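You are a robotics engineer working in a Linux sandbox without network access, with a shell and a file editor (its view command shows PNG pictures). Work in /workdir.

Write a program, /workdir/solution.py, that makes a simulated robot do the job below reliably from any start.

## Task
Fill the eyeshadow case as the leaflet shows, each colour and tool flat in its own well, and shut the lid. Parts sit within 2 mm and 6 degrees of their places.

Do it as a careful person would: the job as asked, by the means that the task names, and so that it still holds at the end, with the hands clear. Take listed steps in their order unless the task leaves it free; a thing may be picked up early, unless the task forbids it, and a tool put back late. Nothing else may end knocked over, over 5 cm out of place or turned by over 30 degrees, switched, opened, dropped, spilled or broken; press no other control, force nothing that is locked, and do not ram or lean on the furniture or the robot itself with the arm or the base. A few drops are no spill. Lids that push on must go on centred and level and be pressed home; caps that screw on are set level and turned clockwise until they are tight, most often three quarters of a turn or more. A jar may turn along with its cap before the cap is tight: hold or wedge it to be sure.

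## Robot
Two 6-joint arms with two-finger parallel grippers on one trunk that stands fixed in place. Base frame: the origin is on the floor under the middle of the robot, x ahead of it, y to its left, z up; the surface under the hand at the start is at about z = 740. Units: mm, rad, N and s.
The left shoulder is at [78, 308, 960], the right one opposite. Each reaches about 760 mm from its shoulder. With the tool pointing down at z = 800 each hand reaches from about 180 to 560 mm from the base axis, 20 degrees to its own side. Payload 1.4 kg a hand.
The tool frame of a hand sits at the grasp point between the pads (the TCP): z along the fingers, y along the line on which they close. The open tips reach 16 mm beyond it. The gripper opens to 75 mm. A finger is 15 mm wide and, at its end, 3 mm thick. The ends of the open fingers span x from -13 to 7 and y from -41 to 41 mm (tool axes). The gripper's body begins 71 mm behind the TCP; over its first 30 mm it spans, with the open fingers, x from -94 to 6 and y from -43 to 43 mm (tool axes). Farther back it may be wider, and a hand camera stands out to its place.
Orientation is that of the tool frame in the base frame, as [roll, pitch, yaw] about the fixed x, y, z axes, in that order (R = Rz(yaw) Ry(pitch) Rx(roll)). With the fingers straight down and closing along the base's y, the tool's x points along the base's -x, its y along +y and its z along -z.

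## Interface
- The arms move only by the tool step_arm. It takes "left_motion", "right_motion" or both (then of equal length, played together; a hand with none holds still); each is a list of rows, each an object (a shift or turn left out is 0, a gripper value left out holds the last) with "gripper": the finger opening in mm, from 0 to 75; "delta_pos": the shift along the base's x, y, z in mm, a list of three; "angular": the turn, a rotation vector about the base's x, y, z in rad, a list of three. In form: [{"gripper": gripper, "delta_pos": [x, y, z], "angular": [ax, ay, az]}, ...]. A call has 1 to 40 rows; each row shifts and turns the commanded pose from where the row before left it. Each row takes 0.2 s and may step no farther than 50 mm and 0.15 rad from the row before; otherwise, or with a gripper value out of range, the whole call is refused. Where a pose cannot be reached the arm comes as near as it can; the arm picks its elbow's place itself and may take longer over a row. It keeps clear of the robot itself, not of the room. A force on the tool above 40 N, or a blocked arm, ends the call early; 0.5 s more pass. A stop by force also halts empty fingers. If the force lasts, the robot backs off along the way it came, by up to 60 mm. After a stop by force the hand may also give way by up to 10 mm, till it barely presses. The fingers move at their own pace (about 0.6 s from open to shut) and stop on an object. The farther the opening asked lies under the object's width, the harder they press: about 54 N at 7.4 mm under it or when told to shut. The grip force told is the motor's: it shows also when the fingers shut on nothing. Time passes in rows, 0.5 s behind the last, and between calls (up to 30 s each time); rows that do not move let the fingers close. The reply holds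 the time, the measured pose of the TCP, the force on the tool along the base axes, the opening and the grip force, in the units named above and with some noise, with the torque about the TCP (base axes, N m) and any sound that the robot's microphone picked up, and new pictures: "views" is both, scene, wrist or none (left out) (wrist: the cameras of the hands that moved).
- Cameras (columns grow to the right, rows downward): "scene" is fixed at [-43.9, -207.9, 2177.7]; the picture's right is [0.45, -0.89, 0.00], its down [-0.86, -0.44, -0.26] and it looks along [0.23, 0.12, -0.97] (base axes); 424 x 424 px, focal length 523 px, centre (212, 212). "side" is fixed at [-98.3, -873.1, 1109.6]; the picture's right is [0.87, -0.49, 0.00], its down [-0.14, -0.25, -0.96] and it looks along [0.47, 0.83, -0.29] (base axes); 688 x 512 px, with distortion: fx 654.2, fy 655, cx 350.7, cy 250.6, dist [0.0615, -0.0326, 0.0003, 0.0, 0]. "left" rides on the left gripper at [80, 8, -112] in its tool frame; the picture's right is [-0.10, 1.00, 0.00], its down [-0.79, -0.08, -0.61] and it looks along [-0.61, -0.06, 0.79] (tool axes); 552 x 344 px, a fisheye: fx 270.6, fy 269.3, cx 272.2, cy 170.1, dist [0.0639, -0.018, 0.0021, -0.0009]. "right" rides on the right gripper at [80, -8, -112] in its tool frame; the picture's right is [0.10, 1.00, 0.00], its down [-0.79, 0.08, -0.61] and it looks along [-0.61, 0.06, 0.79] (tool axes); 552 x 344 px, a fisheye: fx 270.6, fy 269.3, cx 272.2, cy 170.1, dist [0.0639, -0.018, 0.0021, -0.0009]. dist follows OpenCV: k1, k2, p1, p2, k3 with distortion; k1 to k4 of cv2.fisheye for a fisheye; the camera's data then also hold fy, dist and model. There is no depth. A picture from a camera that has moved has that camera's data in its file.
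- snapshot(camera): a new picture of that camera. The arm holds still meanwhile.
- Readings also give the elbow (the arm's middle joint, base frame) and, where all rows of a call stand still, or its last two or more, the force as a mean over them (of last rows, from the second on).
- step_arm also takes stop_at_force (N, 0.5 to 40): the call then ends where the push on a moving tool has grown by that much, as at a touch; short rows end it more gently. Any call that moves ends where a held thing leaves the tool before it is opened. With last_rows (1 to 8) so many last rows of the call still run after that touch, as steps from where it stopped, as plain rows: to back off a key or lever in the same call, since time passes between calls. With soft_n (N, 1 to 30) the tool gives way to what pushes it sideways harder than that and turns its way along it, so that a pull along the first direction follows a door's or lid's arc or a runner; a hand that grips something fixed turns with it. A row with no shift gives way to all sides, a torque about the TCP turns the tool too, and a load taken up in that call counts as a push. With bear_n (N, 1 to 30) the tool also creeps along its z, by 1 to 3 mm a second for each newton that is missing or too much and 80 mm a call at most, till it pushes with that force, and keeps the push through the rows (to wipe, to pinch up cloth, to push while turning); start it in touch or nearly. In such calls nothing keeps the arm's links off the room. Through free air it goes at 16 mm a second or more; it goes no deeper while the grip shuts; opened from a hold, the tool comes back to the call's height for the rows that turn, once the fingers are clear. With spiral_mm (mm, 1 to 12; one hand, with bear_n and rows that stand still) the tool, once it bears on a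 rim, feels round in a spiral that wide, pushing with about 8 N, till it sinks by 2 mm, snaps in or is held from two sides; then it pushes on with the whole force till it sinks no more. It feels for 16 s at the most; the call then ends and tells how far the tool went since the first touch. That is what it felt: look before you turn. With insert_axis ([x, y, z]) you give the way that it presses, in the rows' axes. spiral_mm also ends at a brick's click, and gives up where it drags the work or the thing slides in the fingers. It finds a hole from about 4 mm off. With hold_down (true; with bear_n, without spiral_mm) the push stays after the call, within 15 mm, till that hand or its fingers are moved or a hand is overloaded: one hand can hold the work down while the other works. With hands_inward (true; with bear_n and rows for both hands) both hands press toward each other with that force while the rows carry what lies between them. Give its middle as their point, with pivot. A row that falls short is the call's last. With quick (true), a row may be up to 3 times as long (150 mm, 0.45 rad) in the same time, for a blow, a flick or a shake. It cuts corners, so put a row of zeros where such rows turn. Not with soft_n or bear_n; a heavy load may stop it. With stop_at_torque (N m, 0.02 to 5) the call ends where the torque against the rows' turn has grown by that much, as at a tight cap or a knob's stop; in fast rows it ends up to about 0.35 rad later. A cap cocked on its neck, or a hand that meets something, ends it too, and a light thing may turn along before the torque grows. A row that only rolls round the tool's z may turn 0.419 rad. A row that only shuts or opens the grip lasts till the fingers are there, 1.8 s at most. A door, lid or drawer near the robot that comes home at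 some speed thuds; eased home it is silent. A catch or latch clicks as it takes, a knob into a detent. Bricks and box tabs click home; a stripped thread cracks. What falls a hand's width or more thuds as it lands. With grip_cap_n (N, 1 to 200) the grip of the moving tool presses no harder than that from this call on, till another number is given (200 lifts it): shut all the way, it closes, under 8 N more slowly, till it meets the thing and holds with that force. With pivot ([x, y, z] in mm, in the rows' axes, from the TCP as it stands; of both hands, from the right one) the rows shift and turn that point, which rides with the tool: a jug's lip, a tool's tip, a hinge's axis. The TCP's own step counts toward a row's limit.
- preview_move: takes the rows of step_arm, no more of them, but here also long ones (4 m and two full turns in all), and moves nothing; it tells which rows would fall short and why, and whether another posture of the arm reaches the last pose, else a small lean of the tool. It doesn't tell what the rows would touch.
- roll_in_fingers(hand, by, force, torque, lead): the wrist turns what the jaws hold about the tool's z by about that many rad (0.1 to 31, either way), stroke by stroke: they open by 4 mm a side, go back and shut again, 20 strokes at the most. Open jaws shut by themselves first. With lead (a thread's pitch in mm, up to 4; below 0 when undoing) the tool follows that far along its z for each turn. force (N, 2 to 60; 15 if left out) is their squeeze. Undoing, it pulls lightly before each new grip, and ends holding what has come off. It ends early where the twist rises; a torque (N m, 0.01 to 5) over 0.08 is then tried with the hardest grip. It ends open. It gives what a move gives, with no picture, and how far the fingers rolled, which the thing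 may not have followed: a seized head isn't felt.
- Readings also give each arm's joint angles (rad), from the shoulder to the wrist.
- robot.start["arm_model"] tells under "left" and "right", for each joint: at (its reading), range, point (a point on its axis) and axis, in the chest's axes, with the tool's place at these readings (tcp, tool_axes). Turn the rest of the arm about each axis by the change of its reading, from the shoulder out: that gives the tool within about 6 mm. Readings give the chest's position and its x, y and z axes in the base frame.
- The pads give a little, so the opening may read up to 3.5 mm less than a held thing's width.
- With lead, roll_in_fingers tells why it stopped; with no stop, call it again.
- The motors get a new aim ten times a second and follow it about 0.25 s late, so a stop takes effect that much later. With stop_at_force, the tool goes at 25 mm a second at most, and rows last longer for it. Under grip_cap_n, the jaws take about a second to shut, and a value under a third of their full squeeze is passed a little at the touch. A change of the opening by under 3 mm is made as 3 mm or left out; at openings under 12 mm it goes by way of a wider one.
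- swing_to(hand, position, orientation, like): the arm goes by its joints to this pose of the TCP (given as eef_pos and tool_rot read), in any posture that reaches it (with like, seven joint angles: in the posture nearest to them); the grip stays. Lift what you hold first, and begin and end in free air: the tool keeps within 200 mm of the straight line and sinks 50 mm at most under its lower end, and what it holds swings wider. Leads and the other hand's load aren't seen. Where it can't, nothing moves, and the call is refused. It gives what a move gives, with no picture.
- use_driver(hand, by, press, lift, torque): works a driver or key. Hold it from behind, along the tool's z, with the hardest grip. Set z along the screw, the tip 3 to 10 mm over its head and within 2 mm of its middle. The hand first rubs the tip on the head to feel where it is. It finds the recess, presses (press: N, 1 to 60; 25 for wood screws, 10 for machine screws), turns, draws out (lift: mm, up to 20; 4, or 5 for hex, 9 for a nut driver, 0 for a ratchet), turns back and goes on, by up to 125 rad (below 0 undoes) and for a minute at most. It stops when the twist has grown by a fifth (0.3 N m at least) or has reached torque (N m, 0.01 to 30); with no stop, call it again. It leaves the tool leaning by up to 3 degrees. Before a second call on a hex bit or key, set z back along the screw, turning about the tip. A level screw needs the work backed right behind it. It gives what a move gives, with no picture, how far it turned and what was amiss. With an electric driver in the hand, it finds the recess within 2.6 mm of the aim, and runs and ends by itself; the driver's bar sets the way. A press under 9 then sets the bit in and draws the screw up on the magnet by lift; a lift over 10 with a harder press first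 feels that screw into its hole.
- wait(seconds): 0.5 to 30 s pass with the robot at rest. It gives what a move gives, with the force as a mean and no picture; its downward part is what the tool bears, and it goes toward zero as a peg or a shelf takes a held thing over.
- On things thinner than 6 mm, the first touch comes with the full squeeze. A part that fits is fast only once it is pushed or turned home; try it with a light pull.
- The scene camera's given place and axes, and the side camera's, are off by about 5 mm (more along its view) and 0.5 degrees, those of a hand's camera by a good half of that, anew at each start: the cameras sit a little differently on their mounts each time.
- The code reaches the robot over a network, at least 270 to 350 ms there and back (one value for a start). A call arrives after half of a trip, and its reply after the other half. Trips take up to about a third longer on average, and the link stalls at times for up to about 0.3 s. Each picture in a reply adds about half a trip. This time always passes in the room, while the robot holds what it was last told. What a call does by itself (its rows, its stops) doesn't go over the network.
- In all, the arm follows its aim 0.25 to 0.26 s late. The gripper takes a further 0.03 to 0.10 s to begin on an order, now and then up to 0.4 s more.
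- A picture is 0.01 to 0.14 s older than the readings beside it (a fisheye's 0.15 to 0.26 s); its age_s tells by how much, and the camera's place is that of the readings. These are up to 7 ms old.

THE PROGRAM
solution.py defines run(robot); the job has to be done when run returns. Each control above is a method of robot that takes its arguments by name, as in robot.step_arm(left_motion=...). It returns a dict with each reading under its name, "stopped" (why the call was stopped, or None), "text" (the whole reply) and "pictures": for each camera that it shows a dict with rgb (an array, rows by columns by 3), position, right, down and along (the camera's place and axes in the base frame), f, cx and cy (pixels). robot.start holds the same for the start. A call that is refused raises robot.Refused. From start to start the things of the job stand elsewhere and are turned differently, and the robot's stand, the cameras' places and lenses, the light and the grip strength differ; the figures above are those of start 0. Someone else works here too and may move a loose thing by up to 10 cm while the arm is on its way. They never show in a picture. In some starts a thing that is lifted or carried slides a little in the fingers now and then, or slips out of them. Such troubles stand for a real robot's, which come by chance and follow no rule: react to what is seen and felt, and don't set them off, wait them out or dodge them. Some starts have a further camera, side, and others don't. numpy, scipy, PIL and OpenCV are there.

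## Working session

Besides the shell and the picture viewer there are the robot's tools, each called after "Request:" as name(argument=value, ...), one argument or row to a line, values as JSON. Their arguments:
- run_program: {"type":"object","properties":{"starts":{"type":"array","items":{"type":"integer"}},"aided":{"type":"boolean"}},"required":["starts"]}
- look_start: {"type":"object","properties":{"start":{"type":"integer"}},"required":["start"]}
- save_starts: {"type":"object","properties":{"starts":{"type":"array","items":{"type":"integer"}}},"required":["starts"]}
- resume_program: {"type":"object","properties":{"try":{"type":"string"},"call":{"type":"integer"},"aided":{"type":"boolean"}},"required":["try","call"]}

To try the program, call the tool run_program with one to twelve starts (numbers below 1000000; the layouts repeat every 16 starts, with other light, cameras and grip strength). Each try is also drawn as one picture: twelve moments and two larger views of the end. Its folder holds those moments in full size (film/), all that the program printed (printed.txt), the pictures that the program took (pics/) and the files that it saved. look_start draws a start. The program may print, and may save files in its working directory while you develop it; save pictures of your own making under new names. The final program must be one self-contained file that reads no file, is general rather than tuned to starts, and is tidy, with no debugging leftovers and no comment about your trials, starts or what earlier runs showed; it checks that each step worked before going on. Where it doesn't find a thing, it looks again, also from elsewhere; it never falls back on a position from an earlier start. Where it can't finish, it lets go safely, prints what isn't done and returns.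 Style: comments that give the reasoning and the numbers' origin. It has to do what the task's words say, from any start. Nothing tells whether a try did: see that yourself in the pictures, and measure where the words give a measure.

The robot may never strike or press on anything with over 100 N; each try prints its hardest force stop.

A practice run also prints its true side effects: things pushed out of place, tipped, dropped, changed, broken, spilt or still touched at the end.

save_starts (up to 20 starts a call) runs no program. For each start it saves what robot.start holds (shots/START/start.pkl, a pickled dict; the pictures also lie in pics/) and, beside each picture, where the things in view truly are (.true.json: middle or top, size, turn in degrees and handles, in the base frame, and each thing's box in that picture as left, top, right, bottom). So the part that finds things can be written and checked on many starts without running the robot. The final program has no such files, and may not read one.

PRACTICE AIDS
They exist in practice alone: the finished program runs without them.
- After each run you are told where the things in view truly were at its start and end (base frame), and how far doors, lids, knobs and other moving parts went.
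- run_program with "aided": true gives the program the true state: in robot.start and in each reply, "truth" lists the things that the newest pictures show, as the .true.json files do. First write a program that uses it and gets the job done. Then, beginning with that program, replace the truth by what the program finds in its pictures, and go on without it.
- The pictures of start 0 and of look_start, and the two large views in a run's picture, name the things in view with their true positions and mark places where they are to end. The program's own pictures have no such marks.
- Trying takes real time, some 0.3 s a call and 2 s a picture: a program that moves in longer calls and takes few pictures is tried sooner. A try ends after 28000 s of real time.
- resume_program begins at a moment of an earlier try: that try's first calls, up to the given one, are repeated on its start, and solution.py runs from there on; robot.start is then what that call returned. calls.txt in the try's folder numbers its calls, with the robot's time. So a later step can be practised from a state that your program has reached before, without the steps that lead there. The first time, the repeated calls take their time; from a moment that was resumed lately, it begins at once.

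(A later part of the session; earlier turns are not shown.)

```bash
cd /workdir; cat dev/p1_core.py dev/p2_model.py
```

```text
"""Fill the eyeshadow case as its leaflet shows and shut the lid."""
import copy

import cv2
import numpy as np
from scipy import ndimage as ndi
from scipy.spatial.transform import Rotation

cv2.setNumThreads(1)
UP = np.array([0.0, 0.0, 1.0])
HANDS = ("left", "right")
rad = np.radians


# ---------------------------------------------------------------- small geometry

def unit(v):
    v = np.asarray(v, float)
    return v / np.maximum(np.linalg.norm(v, axis=-1, keepdims=True), 1e-12)


def turn(w):
    """Rotation matrix of a rotation vector."""
    return cv2.Rodrigues(np.asarray(w, float))[0]


def turn_of(R):
    """Rotation vector of a rotation matrix."""
    return Rotation.from_matrix(R).as_rotvec()


def wrap(a, period=2 * np.pi):
    return (a + period / 2) % period - period / 2


def heading(a):
    return np.array([np.cos(a), np.sin(a), 0.0])


def tool_axes(yaw, pitch=0.0):
    """Fingers down, camera toward -heading(yaw); pitch swings the tips ahead along the heading."""
    return turn([0, 0, yaw]) @ turn([0, -pitch, 0]) @ np.diag([-1.0, 1.0, -1.0])


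def solve(residual, x, spread, noise, soft, rounds=2):
    """Least squares with a zero-mean prior of the given spread; misfits beyond `soft` count less (Cauchy)."""
    x, prior = np.array(x, float), 1 / np.square(spread)
    for _ in range(rounds):
        r = residual(x)
        J = np.stack([(residual(x + 1e-3 * e) - r) / 1e-3 for e in np.eye(len(x))], 1)
        step = np.zeros(len(x))
        for scale in (4 * soft, 2 * soft, soft, soft, soft):
            w = 1 / (1 + ((r + J @ step) / scale) ** 2) / np.square(noise)
            step = -np.linalg.solve(J.T @ (J * w[:, None]) + np.diag(prior), J.T @ (w * r) + prior * x)
        x += step
    return x


# ---------------------------------------------------------------- pictures

class View:
    """A picture with its lens model and the place (p) and axes (R) of its camera."""

    def __init__(self, picture):
        self.rgb = np.asarray(picture["rgb"], np.float32)
        self.grey = self.rgb.mean(2)
        self.p = np.array(picture["position"], float)
        u, _, vt = np.linalg.svd(np.array([picture[k] for k in ("right", "down", "along")], float).T)
        self.R = u @ vt
        self.f = np.array([picture["f"], picture.get("fy", picture["f"])], float)
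        self.c = np.array([picture["cx"], picture["cy"]], float)
        self.fisheye = picture.get("model") == "fisheye"
        self.k = np.array(picture.get("dist", np.zeros(5)), float)
        self.hidden = np.zeros(self.grey.shape, np.uint8)

    def stretch(self, s):
        """Radial distortion factor for a squared angle (fisheye) or a squared tangent."""
        k = self.k
        if self.fisheye:
            return 1 + s * (k[0] + s * (k[1] + s * (k[2] + s * k[3])))
        return 1 + np.minimum(s, 1) * (k[0] + np.minimum(s, 1) * k[1])

    def pixel(self, X, p=None, R=None):
        d = (np.asarray(X, float) - (self.p if p is None else p)) @ (self.R if R is None else R)
        r = np.hypot(d[..., 0], d[..., 1]) + 1e-9
        t = np.arctan2(r, d[..., 2])
        t = np.minimum(t, 1.7) if self.fisheye else np.tan(np.minimum(t, 1.4))
        return d[..., :2] * (t * self.stretch(t * t) / r)[..., None] * self.f + self.c

    def ray(self, uv):
        a = (np.asarray(uv, float) - self.c) / self.f
        bent = t = np.linalg.norm(a, axis=-1) + 1e-9
        for _ in range(8):
            t = bent / self.stretch(t * t)
        t = t if self.fisheye else np.arctan(t)
        return np.concatenate([a * (np.sin(t) / bent)[..., None], np.cos(t)[..., None]], -1) @ self.R.T

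    def on_level(self, uv, z):
        d = self.ray(uv)
        return self.p + d * ((z - self.p[2]) / np.minimum(d[..., 2], -1e-3))[..., None]

    def sample(self, image, uv):
        uv = np.asarray(uv, np.float32)
        flat = uv.reshape(-1, 2)
        rows = -(-len(flat) // 1024)
        grid = np.resize(flat, (max(rows, 1) * 1024, 2)).reshape(-1, 1024, 2)
        out = cv2.remap(image, grid, None, cv2.INTER_CUBIC, borderMode=cv2.BORDER_REPLICATE)
        return out.reshape(-1, *image.shape[2:])[:len(flat)].reshape(uv.shape[:-1] + image.shape[2:])

    def shows(self, uv, margin=4):
        h, w = self.grey.shape
        u, v = np.round(uv[..., 0]).astype(int), np.round(uv[..., 1]).astype(int)
        inside = (u >= margin) & (u < w - margin) & (v >= margin) & (v < h - margin)
        return inside & (self.hidden[np.clip(v, 0, h - 1), np.clip(u, 0, w - 1)] == 0)


# ---------------------------------------------------------------- kinematics

class Chain:
    """One arm: a swivel, three parallel pitch joints, a sideways wrist joint and a roll."""
    USED = [0, 1, 3, 4, 5, 6]  # the third of the seven reported joints does not exist on this arm

    def __init__(self, model, chest, axes):
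        self.at = np.array(model["at"], float)[self.USED]
        self.range = np.array(model["range"], float)[self.USED]
        self.point = np.array(model["point"], float)[self.USED] @ axes + chest
        self.axis = unit(np.array(model["axis"], float)[self.USED] @ axes)
        self.tcp = np.array(model["tcp"], float) @ axes + chest
        u, _, vt = np.linalg.svd((np.array(model["tool_axes"], float) @ axes).T)
        self.R = u @ vt
        self.base = self.point[0]
        # The last two axes meet in a point that rides with the tool.
        s = np.linalg.lstsq(np.c_[self.axis[4], -self.axis[5]], self.point[5] - self.point[4], rcond=None)[0]
        wrist = self.point[4] + s[0] * self.axis[4]
        self.wrist = (wrist - self.tcp) @ self.R
        self.hand = np.linalg.norm(wrist - self.point[3])
        self.upper, self.fore = np.linalg.norm(np.diff(self.point[1:4], axis=0), axis=1)
        self.shoulder = np.array([np.linalg.norm((self.point[1] - self.base)[:2]), self.point[1, 2]])
        side = np.cross(UP, unit((wrist - self.base) * [1, 1, 0]))
        self.sense = np.sign([self.axis[0] @ UP, *(self.axis[1:4] @ side),
                              self.axis[4] @ np.cross(side, self.R[:, 2]), self.axis[5] @ self.R[:, 2]])
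        self.zero = self.angles(self.tcp, self.R)[0]

    def forward(self, q):
        R, t = np.eye(3), np.zeros(3)
        for point, axis, angle in zip(self.point, self.axis, q - self.at):
            Q = turn(axis * angle)
            R, t = R @ Q, t + R @ (point - Q @ point)
        return R @ self.tcp + t, R @ self.R

    def angles(self, p, R):
        """Link angles for a pose, and by how many mm the stretched arm would outreach it."""
        wrist = p + R @ self.wrist - self.base * [1, 1, 0]
        swivel = np.arctan2(wrist[1], wrist[0])
        x, _, z = (turn([0, 0, -swivel]) @ R).T
        hand = np.arctan2(-z[0], -z[2])
        along = np.array([-np.sin(hand), 0, -np.cos(hand)])
        across = np.array([along[2], 0, -along[0]])
        sideways = np.arctan2(-z[1], z @ along)
        roll = np.arctan2(x @ np.cross(z, across), x @ across)
        r, h = np.array([np.hypot(*wrist[:2]), wrist[2]]) - self.hand * along[::2] - self.shoulder
        d = np.hypot(r, h)
        a, b = self.upper, self.fore
        elbow = np.arccos(np.clip((d * d - a * a - b * b) / (2 * a * b), -1, 1))
        upper = np.arctan2(r, h) - np.arctan2(b * np.sin(elbow), a + b * np.cos(elbow))
        return np.array([swivel, upper, elbow, hand - upper - elbow, sideways, roll]), a + b - d

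    def inverse(self, p, R):
        angles, spare = self.angles(p, R)
        return self.at + (angles - self.zero) * self.sense, spare


# ---------------------------------------------------------------- edges

def trace(start, end, outward, count):
    """Points along a straight edge, as rows of place, direction and the way to its bright side."""
    start, end = np.array(start, float), np.array(end, float)
    share = (np.arange(count)[:, None] + 0.5) / count
    return np.stack(np.broadcast_arrays(start + share * (end - start), unit(end - start), outward), 1)


def placed(edge, p, R):
    edge = edge @ R.T
    edge[:, 0] += p
    return edge


def across(view, edge):
    """Pixels of edge points and the picture's directions across the edge, toward its bright side."""
    uv = view.pixel(edge[:, 0])
    n = unit(view.pixel(edge[:, 0] + 0.1 * edge[:, 1]) - uv)[:, ::-1] * [1, -1]
    return uv, n * np.sign(((view.pixel(edge[:, 0] + 0.1 * edge[:, 2]) - uv) * n).sum(1, keepdims=True))


def profiles(view, image, uv, n, reach):
    """The image along each direction in quarter pixels, averaged over three pixels' width."""
    s = np.arange(-reach - 1, reach + 1.01, 0.25)
    t = n[:, ::-1] * [1, -1]
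    at = uv[:, None] + n[:, None] * s[:, None]
    return s, sum(view.sample(image, at + k * t[:, None]) for k in (-1, 0, 1)) / 3


def peaks(s, score):
    """Where each row of scores is highest, between samples, and that height (0 if it is at an end)."""
    k = score[:, 4:-4].argmax(1) + 4
    a, b, c = (score[np.arange(len(k)), k + i] for i in (-1, 0, 1))
    return s[k] + 0.125 * (a - c) / np.minimum(a - 2 * b + c, -1e-6), b * (k > 4) * (k < len(s) - 5)


def find_steps(view, edge, reach):
    """The dark-to-bright steps within `reach` pixels of an edge: model points, pixels found, normals."""
    uv, n = across(view, edge)
    seen = view.shows(uv - n * min(reach, 4)) & view.shows(uv + n * min(reach, 4))
    edge, uv, n = edge[seen], uv[seen], n[seen]
    s, grey = profiles(view, view.grey, uv, n, reach)
    offset, slope = peaks(s, 4 * ndi.gaussian_filter1d(grey, 2.0, axis=1, order=1))
    good = slope > 0.06 * grey.mean(1)
    return edge[good, 0], (uv + n * offset[:, None])[good], n[good]


def match(view, outlines, xs, ys, yaws, gap):
    """The shift and turn of some (image, edge) pairs that best puts dark inside the edges and light outside."""
    shifts = np.array([(x, y, 0) for x in xs for y in ys], np.float32)
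    best = (-np.inf,)
    for yaw in yaws:
        score = 0
        for image, edge in outlines:
            uv = [view.pixel((edge[:, 0] + d * edge[:, 2]) @ turn([0, 0, yaw]).T + shifts[:, None]) for d in (-gap, gap)]
            inner, outer = (view.sample(image, at) for at in uv)
            contrast = np.clip((outer - inner) / (np.abs(outer) + 5), -0.4, 0.4) / 0.4
            score = score + (contrast * view.shows(uv[0]) * view.shows(uv[1])).mean(1) / len(outlines)
        best = max(best, (score.max(), yaw, int(score.argmax())))
    return shifts[best[2]].astype(float), best[1], best[0]


def around(middle, span, step):
    return middle + step * np.arange(-(span // step), span // step + 1)


# ---------------------------------------------------------------- the things, as measured in the hand cameras

# Places count from the middle of the case's top as it stands at first: x toward the hinge, y to the left.
CASE = np.array([80.4, 134.75])  # half sizes
BOARD = np.array([[-109.5, -342.3], [218.5, 342.3]])  # corners
WELL_Z, REST_Z, BOARD_Z, TABLE_Z = -3.8, -2.3, -7.6, -19.6
RESTS = np.array([[75.0, -259.0], [189.0, -215.0]])  # corners of the patch with the tools' two rows of wooden rests
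HEIGHT = 9.0  # of pans and tools alike
LEAFLET, LEAN = (424.0, 304.0), rad(60)


def outside(xy, low, high):
    """Distance of points from a rectangle, below zero inside it."""
    d = np.maximum(low - xy[..., :2], xy[..., :2] - high)
    return np.minimum(d.max(-1), 0) + np.linalg.norm(np.maximum(d, 0), axis=-1)


class Case:
    """Where the case stands. It is light and lies loose on the board, so a push may shift it."""

    def __init__(self):
        self.p, self.R = np.zeros(3), np.eye(3)

    def local(self, X):
        return (X - self.p) @ self.R

    def pose(self, p, R):
        """A pose that is given relative to the case."""
        return self.p + self.R @ p, self.R @ R

    def distance(self, X):
        return outside(self.local(X), -CASE, CASE)

    def seat(self, name):
        return self.pose(WELL[name], SEATED)

    def sinks(self, X):
        """Whether all these points lie over one well, give or take 1.5 mm."""
        X = self.local(np.atleast_2d(X)) * [1, 1, 0] + UP * (WELL_Z + HEIGHT / 2)
        return any(SHAPE[name].distance(X, WELL[name], SEATED).max() < 2.4 for name in WELL)


case = Case()


def ground(X, grow=0.0):
    """Height of case, board or table under points, with their edges moved out by `grow`."""
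    return np.where(case.distance(X) < grow, 0.0, np.where(outside(X, *BOARD) < grow, BOARD_Z, TABLE_Z))


def rim_outline(half):
    """A circle or a rectangle with these half sizes, but for its corners."""
    if half[0] == half[1]:
        out = np.array([heading(a) for a in np.arange(48) * np.pi / 24])
        return np.stack([out * half[0], np.cross(UP, out), out], 1)
    sides = []
    for axis in (0, 1):
        for sign in (-1, 1):
            out, run = sign * np.eye(3)[axis], np.eye(3)[1 - axis] * (half[1 - axis] - 2)
            sides.append(trace(out * half[axis] - run, out * half[axis] + run, out, 10 + 8 * axis))
    return np.concatenate(sides)


class Shape:
    """A pan: its size, the outline of the powder, which ends `rim` short of that, and the outline of its well."""

    tool = False
    slack = 15.0  # on their way down the fingers are so much wider than the thing
    bare = 3.2  # so much of it is left below the fingertips, to go into the well

    def __init__(self, size, rim, well):
        self.round = size[0] == size[1]
        self.half = np.array(size) / 2
        self.moments = (self.half - rim) / (2 if self.round else np.sqrt(3))
        self.edge, self.well = rim_outline(self.half - rim), rim_outline(np.array(well) / 2)[::2]
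        square = np.array([[x, y, 0] for x in (-1, 0, 1) for y in (-1, 0, 1) if x or y])
        self.corners = (self.edge[::2, 2] if self.round else square) * [*self.half, 0]

    def distance(self, X, p, R):
        """Distance of points from a pan whose face has this pose."""
        local = (X - p) @ R
        side = np.hypot(local[..., 0], local[..., 1]) - self.half[0] if self.round else outside(local, -self.half, self.half)
        return np.maximum(side, np.abs(local[..., 2] + HEIGHT / 2) - HEIGHT / 2)

    def hull(self, p, R):
        """Points round the top and the bottom of a pan whose face has this pose."""
        return p + np.concatenate([self.corners, self.corners - HEIGHT * UP]) @ R.T


class Stick(Shape):
    """A tool: a round handle and a tip, posed like a long pan that just encloses it, with x toward the tip.

    `handle` gives the radius along the handle, and `tint` the weights of red, green and blue that set it off
    from the board, the case, the wood and its own tip.
    """
    tool = True
    slack, bare = 13.0, 0.5

    def __init__(self, handle, tint):
        super().__init__((72.5, HEIGHT), 0, (74.3, 11.2))
        self.stations, self.radii = np.array(handle, float).T
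        self.tint = np.array(tint, np.float32)

    def outline(self, eye):
        """The handle's sides and ends as seen from a place, all in the tool's own frame."""
        x, axis = np.eye(3)[0], -UP * HEIGHT / 2
        toward = unit((eye - axis) * [0, 1, 1])
        aside = np.cross(x, toward)
        rows = [[axis + s * x + way * aside * np.interp(s, self.stations, self.radii), x, way * aside]
                for way in (-1, 1) for s in np.linspace(self.stations[0] + 2, self.stations[-1] - 2, 16)]
        # The butt shows the far half of its rim to an eye behind it; the tip hides the far half of the other end.
        for k, way, half in ((0, -1, np.sign(eye[0] - self.stations[0])), (-1, 1, 1)):
            for a in np.linspace(-0.55, 0.55, 5):
                out = half * toward * np.cos(a) + aside * np.sin(a)
                rows.append([axis + self.stations[k] * x + self.radii[k] * out, np.cross(x, out), way * x])
        return np.array(rows)

    def tinge(self, view):
        """A picture in which the handle has about 1 and grey things 0, whatever the shade."""
        return cv2.GaussianBlur((view.rgb / view.board) @ self.tint / (view.grey / view.board.mean() + 0.5), (0, 0), 0.8)


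ROUND, DEEP = Shape((27, 27), 0.6, (28.86, 28.86)), Shape((49, 28), 0.65, (51.0, 29.7))
TOOLS = {"applicator": Stick([(-36.4, 4.65), (13, 4.75), (19.7, 3.3)], (2.7, -4.5, 1.8)),
         "brush": Stick([(-36.3, 4.2), (10, 4.3), (25, 3.6)], (-1.4, 5.2, -3.8)),
         "pencil": Stick([(-36.3, 4.1), (19.5, 4.1)], (-2.6, 0, 2.6))}

# The leaflet's view from above, row by row from the hinge and from left to right: each row's shape, x and pitch,
# and each powder's red, green and blue as multiples of the board's grey.
ROWS = [(DEEP, 55.2, 63.45, {"pearl": (1.45, 1.38, 1.27), "champagne": (1.3, 1.07, 0.78), "rose": (1.37, 0.97, 0.98),
                             "bronze": (1.0, 0.62, 0.41)}),
        (ROUND, 11.95, 42.3, {"white": (1.5, 1.49, 1.48), "yellow": (1.42, 1.19, 0.24), "orange": (1.5, 0.76, 0.28),
                              "red": (1.2, 0.27, 0.3), "pink": (1.52, 0.87, 1.14), "purple": (0.68, 0.38, 0.97)}),
        (ROUND, -31.3, 42.3, {"green": (0.47, 0.91, 0.39), "teal": (0.19, 0.93, 0.95), "blue": (0.32, 0.55, 1.15),
                              "grey": (0.84, 0.85, 0.91), "brown": (0.68, 0.44, 0.28), "black": (0.22, 0.21, 0.22)})]
SHAPE = {name: shape for shape, _, _, row in ROWS for name in row} | TOOLS
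COLOUR = {name: np.array(colour) for *_, row in ROWS for name, colour in row.items()}
# The leaflet's second step puts in the tools, in the front row with their tips to the right, and the deep pans.
WELL = {name: np.array([x, pitch * ((len(row) - 1) / 2 - k), WELL_Z + HEIGHT])
        for _, x, pitch, row in [(None, -66.0, 84.6, TOOLS), *ROWS] for k, name in enumerate(row)}
SEATED = turn([0, 0, -np.pi / 2])
# What else has a pan's outline: the bare metal of one that lies face down, and an empty well.
OTHERS = {"metal": np.array([1.0, 0.98, 0.95]), "well": np.array([0.36, 0.35, 0.36])}


def case_outline(camera):
    """The dark case against the board: a wall that faces the camera shows its foot, the others their top."""
    sides = []
    for axis in (0, 1):
        for sign in (-1, 1):
            out, run = sign * np.eye(3)[axis], np.eye(3)[1 - axis] * (CASE[1 - axis] - 10)
            middle = out * CASE[axis] + UP * BOARD_Z * (camera @ out > CASE[axis])
            sides.append(trace(middle - run, middle + run, out, int(CASE[1 - axis] / 2.5)))
    return np.concatenate(sides)


def well_outline(camera, name):
    """An empty well's rim, where the shaded wall under it faces the camera."""
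    edge = placed(SHAPE[name].well, WELL[name] * [1, 1, 0], SEATED)
    return edge[(unit(camera - edge[:, 0]) * edge[:, 2]).sum(1) < -0.3]


def frame_outline(corners, count):
    """The edges of a flat four-cornered thing."""
    corners = np.array(corners, float)
    return np.concatenate([trace(a, b, unit((a + b) / 2 - corners.mean(0)), count)
                           for a, b in zip(corners, np.roll(corners, -1, 0))])


def find_station(picture):
    """From the scene camera: the case's place and yaw in the base frame, the leaflet's in the case's, a score."""
    view = View(picture)
    view.p[2] -= 740 - TABLE_Z
    tint = 100 * (view.rgb[..., 0] - view.rgb[..., 2]) / (view.grey + 10)
    # Board and leaflet are grey and white on a table of warm wood.
    warmth = cv2.GaussianBlur(np.maximum(tint - np.percentile(tint, 10), 0) + 5, (0, 0), 0.8)
    (x0, y0), (x1, y1) = BOARD
    board = frame_outline([[x, y, BOARD_Z] for x, y in ((x0, y0), (x1, y0), (x1, y1), (x0, y1))], 9)
    outlines = [(view.grey, case_outline(np.zeros(3))[::6]), (warmth, board)]
    p, yaw, _ = match(view, outlines, around(450, 230, 12), around(0, 360, 12), around(0, 0.5, 0.07), 12)
    p, yaw, score = match(view, outlines, around(p[0], 16, 2), around(p[1], 16, 2), around(yaw, 0.07, 0.01), 4)
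    back = turn([0, 0, -yaw])
    view.p, view.R = back @ (view.p - p), back @ view.R
    top = LEAFLET[1] * np.array([np.cos(LEAN), 0, np.sin(LEAN)])
    sheet = np.array([[0, -1, 0], [0, 1, 0], [0, 1, 0], [0, -1, 0]]) * LEAFLET[0] / 2 + [0 * top, 0 * top, top, top]
    outlines = [(warmth, frame_outline(sheet + UP * TABLE_Z, 12))]
    at, turned, _ = match(view, outlines, around(270, 60, 8), around(0, 120, 8), around(0, 0.4, 0.04), 10)
    at, turned, _ = match(view, outlines, around(at[0], 12, 2), around(at[1], 12, 2), around(turned, 0.05, 0.01), 4)
    return p + UP * (740 - TABLE_Z), yaw, (at, turned), score


def finger_corners(width, side):
    """Corners of one finger in the tool frame: the tip's three, its back's knee and heel, the pad's heel."""
    corners = [[6.15, 0, 14.4], [6.15, 2.8, 14.4], [-4.3, 0, 14.4], [6.35, 7.47, -12.8], [6.5, 20.7, -45],
               [-53.9, 2.5, -40]]
    return (np.array(corners) + [0, width / 2, 0]) * [1, side, 1]


def finger_outline(width):
    lines = []
    for side in (-1, 1):
        inner, outer, rear, knee, heel, pad = finger_corners(width, side)
        lines += [trace(inner, outer, UP, 7)[2:5], trace(outer, knee, [0, side, 0], 12)[1:],
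                  trace(knee, heel, [0, side, 0], 16), trace(rear - [0, 0.8 * side, 0], pad, [0, -side, 0], 26)[5:]]
    return np.concatenate(lines)
```

```bash
cd /workdir; cat dev/p3_arm.py dev/p5_room.py
```

```text
# ---------------------------------------------------------------- an arm and its camera

class Arm:
    """An arm's readings and what has been learnt of where it truly is.

    The unknowns, with their likely size: the case's place and yaw as this arm sees it, the zero errors of five
    joints (the swivel's is part of the case's place), the sag of three, and the camera's shift and turn on its
    mount. Angles are in 0.01 rad, so that all are of one order.
    """
    SPREAD = np.array([15, 15, 4, 5] + [2, 2, 4, 4, 4] + [1, 1, 1] + [2.5] * 3 + [0.4] * 3)
    PLAY = np.array([2.5, 0, 0, 0, 1.5, 1.5]) * 1e-3
    FRICTION = np.array([7, 16, 15, 13, 9, 9]) * 1e-3  # rad by which each joint trails its aim
    STIFFNESS = np.array([75, 75, 75, 10, 10, 10]) * 1e3  # N mm per rad between aim and joint
    # The readings give the camera's place only roughly rounded; this is their mean (place, turn in degrees).
    MOUNT = {"left": ([80.1, 7.9, -112.8], [-28.43, -31.38, 91.77]),
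             "right": ([80.0, -7.9, -112.9], [-30.56, -27.72, 81.10])}

    def __init__(self, name, start):
        self.name, self.side = name, 1 if name == "left" else -1
        self.chain = Chain(start["arm_model"][name], np.array(start["chest position"]), np.array(start["chest axes"]))
        self.origin, self.yaw = np.zeros(3), 0.0
        self.errors = np.zeros(len(self.SPREAD))
        self.learnt = self.errors.copy()
        self.board = np.full(3, 128.0)
        self.lag = np.array([-self.FRICTION, self.FRICTION])
        self.motors = None
        self.read(start)
        self.command, self.opening = self.chain.forward(self.q), min(self.width, 75.0)
        self.adrift = True  # the robot's own idea of the command may differ by some millimetres
        self.steps = 0  # rows since the two were last made to agree
        self.refused = []  # postures that the robot would not take

    def read(self, reply):
        R = Rotation.from_euler("xyz", reply[self.name + "_tool_rot"]).as_matrix()
        motors = self.chain.inverse(np.array(reply[self.name + "_eef_pos"], float), R)[0]
        # A link stays behind until its motor has crossed the play.
        self.q = motors if self.motors is None else np.clip(self.q, motors - self.PLAY, motors + self.PLAY)
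        self.motors = motors
        self.width, self.squeeze = float(reply[self.name + "_grip_width"]), float(reply[self.name + "_grip_force"])

    def bend(self, q, errors):
        """True less read joint angles: the zero errors, and sag that grows with each link's lever."""
        links = np.cumsum(((q - self.chain.at) * self.chain.sense + self.chain.zero)[1:4])
        levers = np.cumsum((np.sin(links) * [0.5, 0.5, 0.5])[::-1])[::-1]
        return 0.01 * np.r_[0, errors[4:7] + errors[9:12] * levers, errors[7:9]]

    def pose(self, q=None, errors=None):
        """The tool's true place and axes."""
        q, errors = self.q if q is None else q, self.errors if errors is None else errors
        p, R = self.chain.forward(q + self.bend(q, errors))
        back = turn([0, 0, -self.yaw - 0.01 * errors[3]])
        return back @ (p - self.origin - errors[:3]), back @ R

    def joints(self, p, R):
        """The readings at which the tool has this pose, and the reach to spare there."""
        forth = turn([0, 0, self.yaw + 0.01 * self.errors[3]])
        q, spare = self.chain.inverse(forth @ p + self.origin + self.errors[:3], forth @ R)
        return q - self.bend(q - self.bend(q, self.errors), self.errors), spare

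    def mount(self, errors=None):
        errors = self.errors if errors is None else errors
        place, turned = self.MOUNT[self.name]
        return place + errors[12:15], turn(0.01 * errors[15:18]) @ turn(rad(turned))

    def camera(self, q, errors=None):
        (p, R), (place, axes) = self.pose(q, errors), self.mount(errors)
        return p + R @ place, R @ axes

    def view(self, picture):
        """A picture just taken, with its camera's true place and the gripper masked."""
        view = View(picture)
        view.q, view.width = self.q.copy(), self.width
        self.place(view)
        board = board_colour(view)
        view.board = self.board = self.board if board is None else board
        return view

    def place(self, view, margin=3):
        view.p, view.R = self.camera(view.q)
        view.hidden[:] = 0
        shapes = [np.array([[7, y, z] for y in (-48, 0, 48) for z in (-100, -57)])]
        for side in (-1, 1):
            inner, outer, rear, knee, heel, pad = finger_corners(view.width, side)
            down = np.array([0, side * 7, -18])
            shapes += [[inner, outer, rear, knee, (rear + pad) / 2],
                       [knee, (rear + pad) / 2, pad, pad + [-20, 0, -22], heel, heel + down, heel + [0, 0, -50]]]
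        for shape in shapes:
            uv = view.pixel(np.array(shape), *self.mount())
            cv2.fillConvexPoly(view.hidden, cv2.convexHull(np.round(uv).astype(np.int32)), 1)
        view.hidden = cv2.dilate(view.hidden, np.ones((2 * margin + 1,) * 2, np.uint8))

    def calibrate(self, case_views, finger_views, reaches):
        """Fit the unknowns to the case's outline and to the fingers' own; gives the share of the first that fits."""
        for reach in reaches:
            fingers, cases = [], []
            for view in finger_views:
                view.p, view.R = self.mount()
                view.hidden[:] = 0
                fingers.append((view, *find_steps(view, finger_outline(view.width), min(reach, 3))))
            for view in case_views:
                self.place(view)
                cases.append((view, *find_steps(view, case_outline(view.p), reach)))

            def misfit(errors):
                # The joints' play blurs the case's evidence, the fingers' is sharp: it is weighted fourfold.
                mount = self.mount(errors)
                return np.concatenate(
                    [((v.pixel(X, *self.camera(v.q, errors)) - uv) * n).sum(1) for v, X, uv, n in cases]
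                    + [4 * ((v.pixel(X, *mount) - uv) * n).sum(1) for v, X, uv, n in fingers])

            self.errors = solve(misfit, self.errors, self.SPREAD, 4.0, max(1.5, reach / 4), rounds=1)
        hits = (np.abs(misfit(self.errors)[:sum(len(c[1]) for c in cases)]) < 1.5).sum()
        return hits / max(1, sum(v.shows(v.pixel(case_outline(v.p)[:, 0]), 6).sum() for v in case_views))

    def trim(self, view, empty):
        """Fit the case's place, and the arm's last errors, to the edges of the case and of these wells in one picture.

        Gives the view relative to the case, or None if the case is not about there.
        """
        spread = np.array([3, 3, 1.5, 0.8, 0.15, 0.15, 0.2, 0.2, 0.2])

        def state(x):
            return case.p + np.r_[x[:2], 0], case.R @ turn(0.01 * x[2] * UP), self.learnt + np.r_[0, 0, x[3], 0, x[4:], np.zeros(9)]

        def eye(x):
            at, axes, errors = state(x)
            p, R = self.camera(view.q, errors)
            return (p - at) @ axes, axes.T @ R

        def attempt(reaches):
            x = np.zeros(len(spread))
            for reach in reaches:
                near.p, near.R = eye(x)
                edge = np.concatenate([case_outline(near.p)] + [well_outline(near.p, name) for name in empty if reach < 4])
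                X, uv, n = find_steps(near, edge, reach)
                x = solve(lambda x: ((near.pixel(X, *eye(x)) - uv) * n).sum(1), x, spread, 1.0, max(0.5, reach / 6), rounds=1)
            hits = (np.abs(((near.pixel(X, *eye(x)) - uv) * n).sum(1)) < 1).sum()
            return hits / max(near.shows(near.pixel(edge[:, 0]), 6).sum(), 30), x

        # A wide search may lock on to the bright things just inside the edge, a narrow one may miss the edge.
        near = copy.copy(view)
        support, x = max(map(attempt, ((5, 3, 2.5), (8, 5, 3, 2.5), (14, 7, 3, 2.5))), key=lambda found: found[0])
        near.p, near.R = eye(x)
        LOG('trim', x, support) #DEV
        if support < 0.5:
            return None
        case.p, case.R, self.errors = state(x)
        view.p, view.R = self.camera(view.q)
        return near

    def base(self):
        return turn([0, 0, -self.yaw - 0.01 * self.errors[3]]) @ (self.chain.base - self.origin - self.errors[:3])

    def bearing(self, p):
        return np.arctan2(*(p - self.base())[1::-1])

    def effort(self, p, R):
        """How awkward a pose is: infinite out of reach, growing near the ends of the reach and of the joints."""
        q, spare = self.joints(p, R)
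        room = np.minimum(q - self.chain.range[:, 0], self.chain.range[:, 1] - q).min()
        if spare < 2 or room < 0.06 or any(np.abs(q - bad).max() < 0.1 for bad in self.refused):
            return np.inf
        return (max(0, 1 - spare / 40) ** 2 * 5 + max(0, 1 - room / 0.4) ** 2 * 3 + 0.15 * q[5] ** 2
                + (np.arccos(np.clip(-R[2, 2], -1, 1)) / 0.6) ** 2)

    def nearest(self, p, R):
        """Joints for a pose, drawn in toward the base as far as the reach demands."""
        for _ in range(4):
            q, spare = self.joints(p, R)
            if spare >= 1.5:
                break
            p = p - (2 - spare) * 1.1 * heading(self.bearing(p))
        return np.clip(q, self.chain.range[:, 0] + 0.03, self.chain.range[:, 1] - 0.03)

    def lead(self, change, share=1.0):
        """How far beyond a goal the aim must lie for friction to let each joint get there."""
        return share * np.where(change > 0, self.lag[1] + self.PLAY, self.lag[0] - self.PLAY) * np.tanh(np.abs(change) / 0.002)

    def levers(self, point):
        """How a point that rides with the tool moves with each joint, in mm per rad."""
        p, R = self.pose()
        moved = [self.pose(self.q + 1e-4 * e) for e in np.eye(6)]
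        return np.array([at + axes @ ((point - p) @ R) - point for at, axes in moved]) / 1e-4

    def rows(self, aims, opening):
        """Pairs of a row of step_arm and the pose that it commands, along these aims and within a row's limits.

        The robot drops steps of a small fraction of a millimetre, so these are saved up for a later row.
        """
        low = self.chain.range[:, 0] + [0.02, 0.02, 0.06, 0.02, 0.02, 0.02]
        last, (at, axes), pairs = self.aim, self.command, []
        for goal in np.clip(aims, low, self.chain.range[:, 1] - 0.02):
            p, R = self.chain.forward(goal)
            count = max(np.linalg.norm(p - at) / 47, np.linalg.norm(turn_of(R @ axes.T)) / 0.14)
            for last in np.linspace(last, goal, 2 if count <= 1 else int(1.5 * count) + 2)[1:]:
                p, R = self.chain.forward(last)
                shift, turned = (p - at).round(1), turn_of(R @ axes.T).round(3)
                shift, turned = shift * (np.abs(shift).max() > 0.45), turned * (np.abs(turned).max() > 0.0025)
                at, axes = at + shift, turn(turned) @ axes
                pairs.append(({"delta_pos": shift.tolist(), "angular": turned.tolist(), "gripper": opening}, (at, axes)))
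        return pairs

    @property
    def aim(self):
        return self.chain.inverse(*self.command)[0]

    def paced(self, corners, speed):
        """Aims along a polygon in joint space, starting and ending gently; `speed` is the top one in mm a row."""
        fine = np.concatenate([np.linspace(a, b, 8, endpoint=False) for a, b in zip([self.aim, *corners], corners)] + [corners[-1:]])
        poses = [self.chain.forward(q) for q in fine]
        steps = [max(np.linalg.norm(b[0] - a[0]) / speed, np.linalg.norm(turn_of(b[1] @ a[1].T)) / min(0.13, speed / 150), 1e-6)
                 for a, b in zip(poses, poses[1:])]
        way = np.r_[0, np.cumsum(steps)]
        count = int(np.ceil(way[-1] + min(3, 2 * np.sqrt(way[-1]))))
        pace = np.minimum(np.minimum(np.arange(count), np.arange(count)[::-1]) + 0.5, 3)
        marks = np.cumsum(pace) / pace.sum() * way[-1]
        return np.array([np.interp(marks, way, joint) for joint in fine.T]).T

    def find_fingers(self, view):
        """Slide the mount till the fingers' outline lies on that in the picture, then fit it."""
        edge, best = finger_outline(view.width), (-np.inf, None)
        for dx in np.arange(-9, 9.1, 1.5):
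            for dy in np.arange(-8, 8.1):
                self.errors[12:14] = dx, dy
                view.p, view.R = self.mount()
                uv, n = across(view, edge)
                contrast = view.sample(view.grey, uv + 2 * n) - view.sample(view.grey, uv - 2 * n)
                best = max(best, (np.minimum(contrast, 40).sum(), (dx, dy)))
        self.errors[12:14] = best[1]
        self.calibrate([], [view], (3, 3))

    def find_case(self, view, span):
        """Shift and turn the case till its outline has dark inside and light outside."""
        self.place(view, 6)
        outline = [(cv2.GaussianBlur(view.grey, (0, 0), 2), case_outline(view.p)[::2])]
        shift, yaw, _ = match(view, outline, around(0, span, 4), around(0, span, 4), around(0, span / 400, 0.02), 5)
        self.errors[:3] += turn([0, 0, self.yaw + 0.01 * self.errors[3]]) @ shift
        self.errors[3] += 100 * yaw


# ---------------------------------------------------------------- what the hands must keep off

TIP = 17.1  # where the fingers touch: 1 mm beyond their given length
HINGE, LID_LENGTH, LID_OPEN = np.array([83.0, 0, 4.0]), 160.0, rad(150)


def finger_points(width):
    """Points on the fingers, in the tool frame: the tips, the slanting rear edge, the front edge and the back."""
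    one = [[x, y, TIP] for x in (6.2, 1, -4.3) for y in (0, 2.8)]
    one += [[-9, 0, 10], [-14, 0, 4], [-14, 4.5, 4], [-29, 0, -13], [-29, 7.5, -13], [-54, 2, -40], [-54, 19, -40]]
    one += [[6.2, 0, 11], [6.2, 0, 6], [6.2, 4.5, 6], [6.2, 0, -1], [6.3, 0, -13], [6.3, 7.5, -13], [6.4, 14, -30], [6.5, 21, -45]]
    return np.concatenate([(np.array(one) + [0, width / 2, 0]) * [1, side, 1] for side in (-1, 1)])


def body_points(width):
    """Points on the gripper's body, its motor and the camera on its stalk."""
    half = max(43, width / 2 + 28)
    points = [[x, y, z] for x in (8, -43, -94) for y in (-half, 0, half) for z in (-65, -100)]
    points += [[-44 + x, y, z] for x, y in ((45, 0), (-45, 0), (0, 45), (0, -45)) for z in (-150, -210)]
    return np.array(points + [[80 + x, y, -112 + z] for x, z in ((-16, 10), (10, 18), (20, -8)) for y in (-22, 22)])


class Room:
    """The fixed things round the case, and the loose ones as last seen."""

    def __init__(self, leaflet, bases):
        self.leaflet, self.bases = leaflet, np.array(bases)
        self.loose, self.filled = [], []
        self.lid_open = True

    def fixed(self, X):
        """Distance of points from leaflet, tool rests, tray, lid and the robot itself."""
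        x, y, z = np.moveaxis(X, -1, 0)
        u, v, w = np.moveaxis((X - self.leaflet[0] - UP * TABLE_Z) @ turn([0, 0, self.leaflet[1]]), -1, 0)
        # The arms stand on a plate that begins 63 mm under their swivels and juts 110 mm ahead of them.
        ahead = (X - self.bases[0]) @ np.cross(unit(self.bases[0] - self.bases[1]), UP)
        parts = [np.maximum.reduce([w * np.cos(LEAN) - u * np.sin(LEAN), np.abs(v) - LEAFLET[0] / 2, w - LEAFLET[1]]),
                 np.maximum.reduce([outside(X, *RESTS), 14 - np.abs(y - RESTS[:, 1].mean()), z - 1]),
                 np.maximum.reduce([y + 368, 85 - x, z - 25]),
                 np.maximum(ahead - 110, z - self.bases[0, 2] + 63)]
        parts += [np.hypot(x - b[0], y - b[1]) - 72 for b in self.bases]
        if self.lid_open:
            X = case.local(X)
            above = (X - HINGE) @ [-np.sin(LID_OPEN), 0, -np.cos(LID_OPEN)]
            parts.append(np.maximum(outside(X, np.array([HINGE[0], -CASE[1]]), np.array([232, CASE[1]])), above - 3))
        return np.minimum.reduce(parts)

    def gap(self, X, but=None):
        """Distance of points from everything but the ground and the thing at the place `but`."""
        gap = self.fixed(X)
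        middle = X.reshape(-1, 3).mean(0)
        span = np.linalg.norm(X - middle, axis=-1).max()
        for shape, p, R in [(f.shape, f.p, f.R) for f in self.loose] + [(SHAPE[name], *case.seat(name)) for name in self.filled]:
            if np.linalg.norm(p - middle) < span + 45 and (but is None or np.linalg.norm(p - but) > 14):
                gap = np.minimum(gap, shape.distance(X, p, R))
        return gap

    def crowding(self, p, R, width, but=None, low=False):
        """A cost for how near a hand comes to things; infinite where it would touch. `low`: the tips work on the ground."""
        fingers, body = (p + points @ R.T for points in (finger_points(width), body_points(width)))
        X = np.concatenate([fingers, body])
        gap = np.minimum(self.gap(X, but), X[:, 2] - ground(X, 3) + np.r_[np.full(len(fingers), 99.0 * low), np.zeros(len(body))])
        tight = min(gap[:len(fingers)].min() + 2, gap[len(fingers):].min() - 2)
        return np.inf if tight < 0 else 6 * max(0, 1 - tight / 9) ** 2
```

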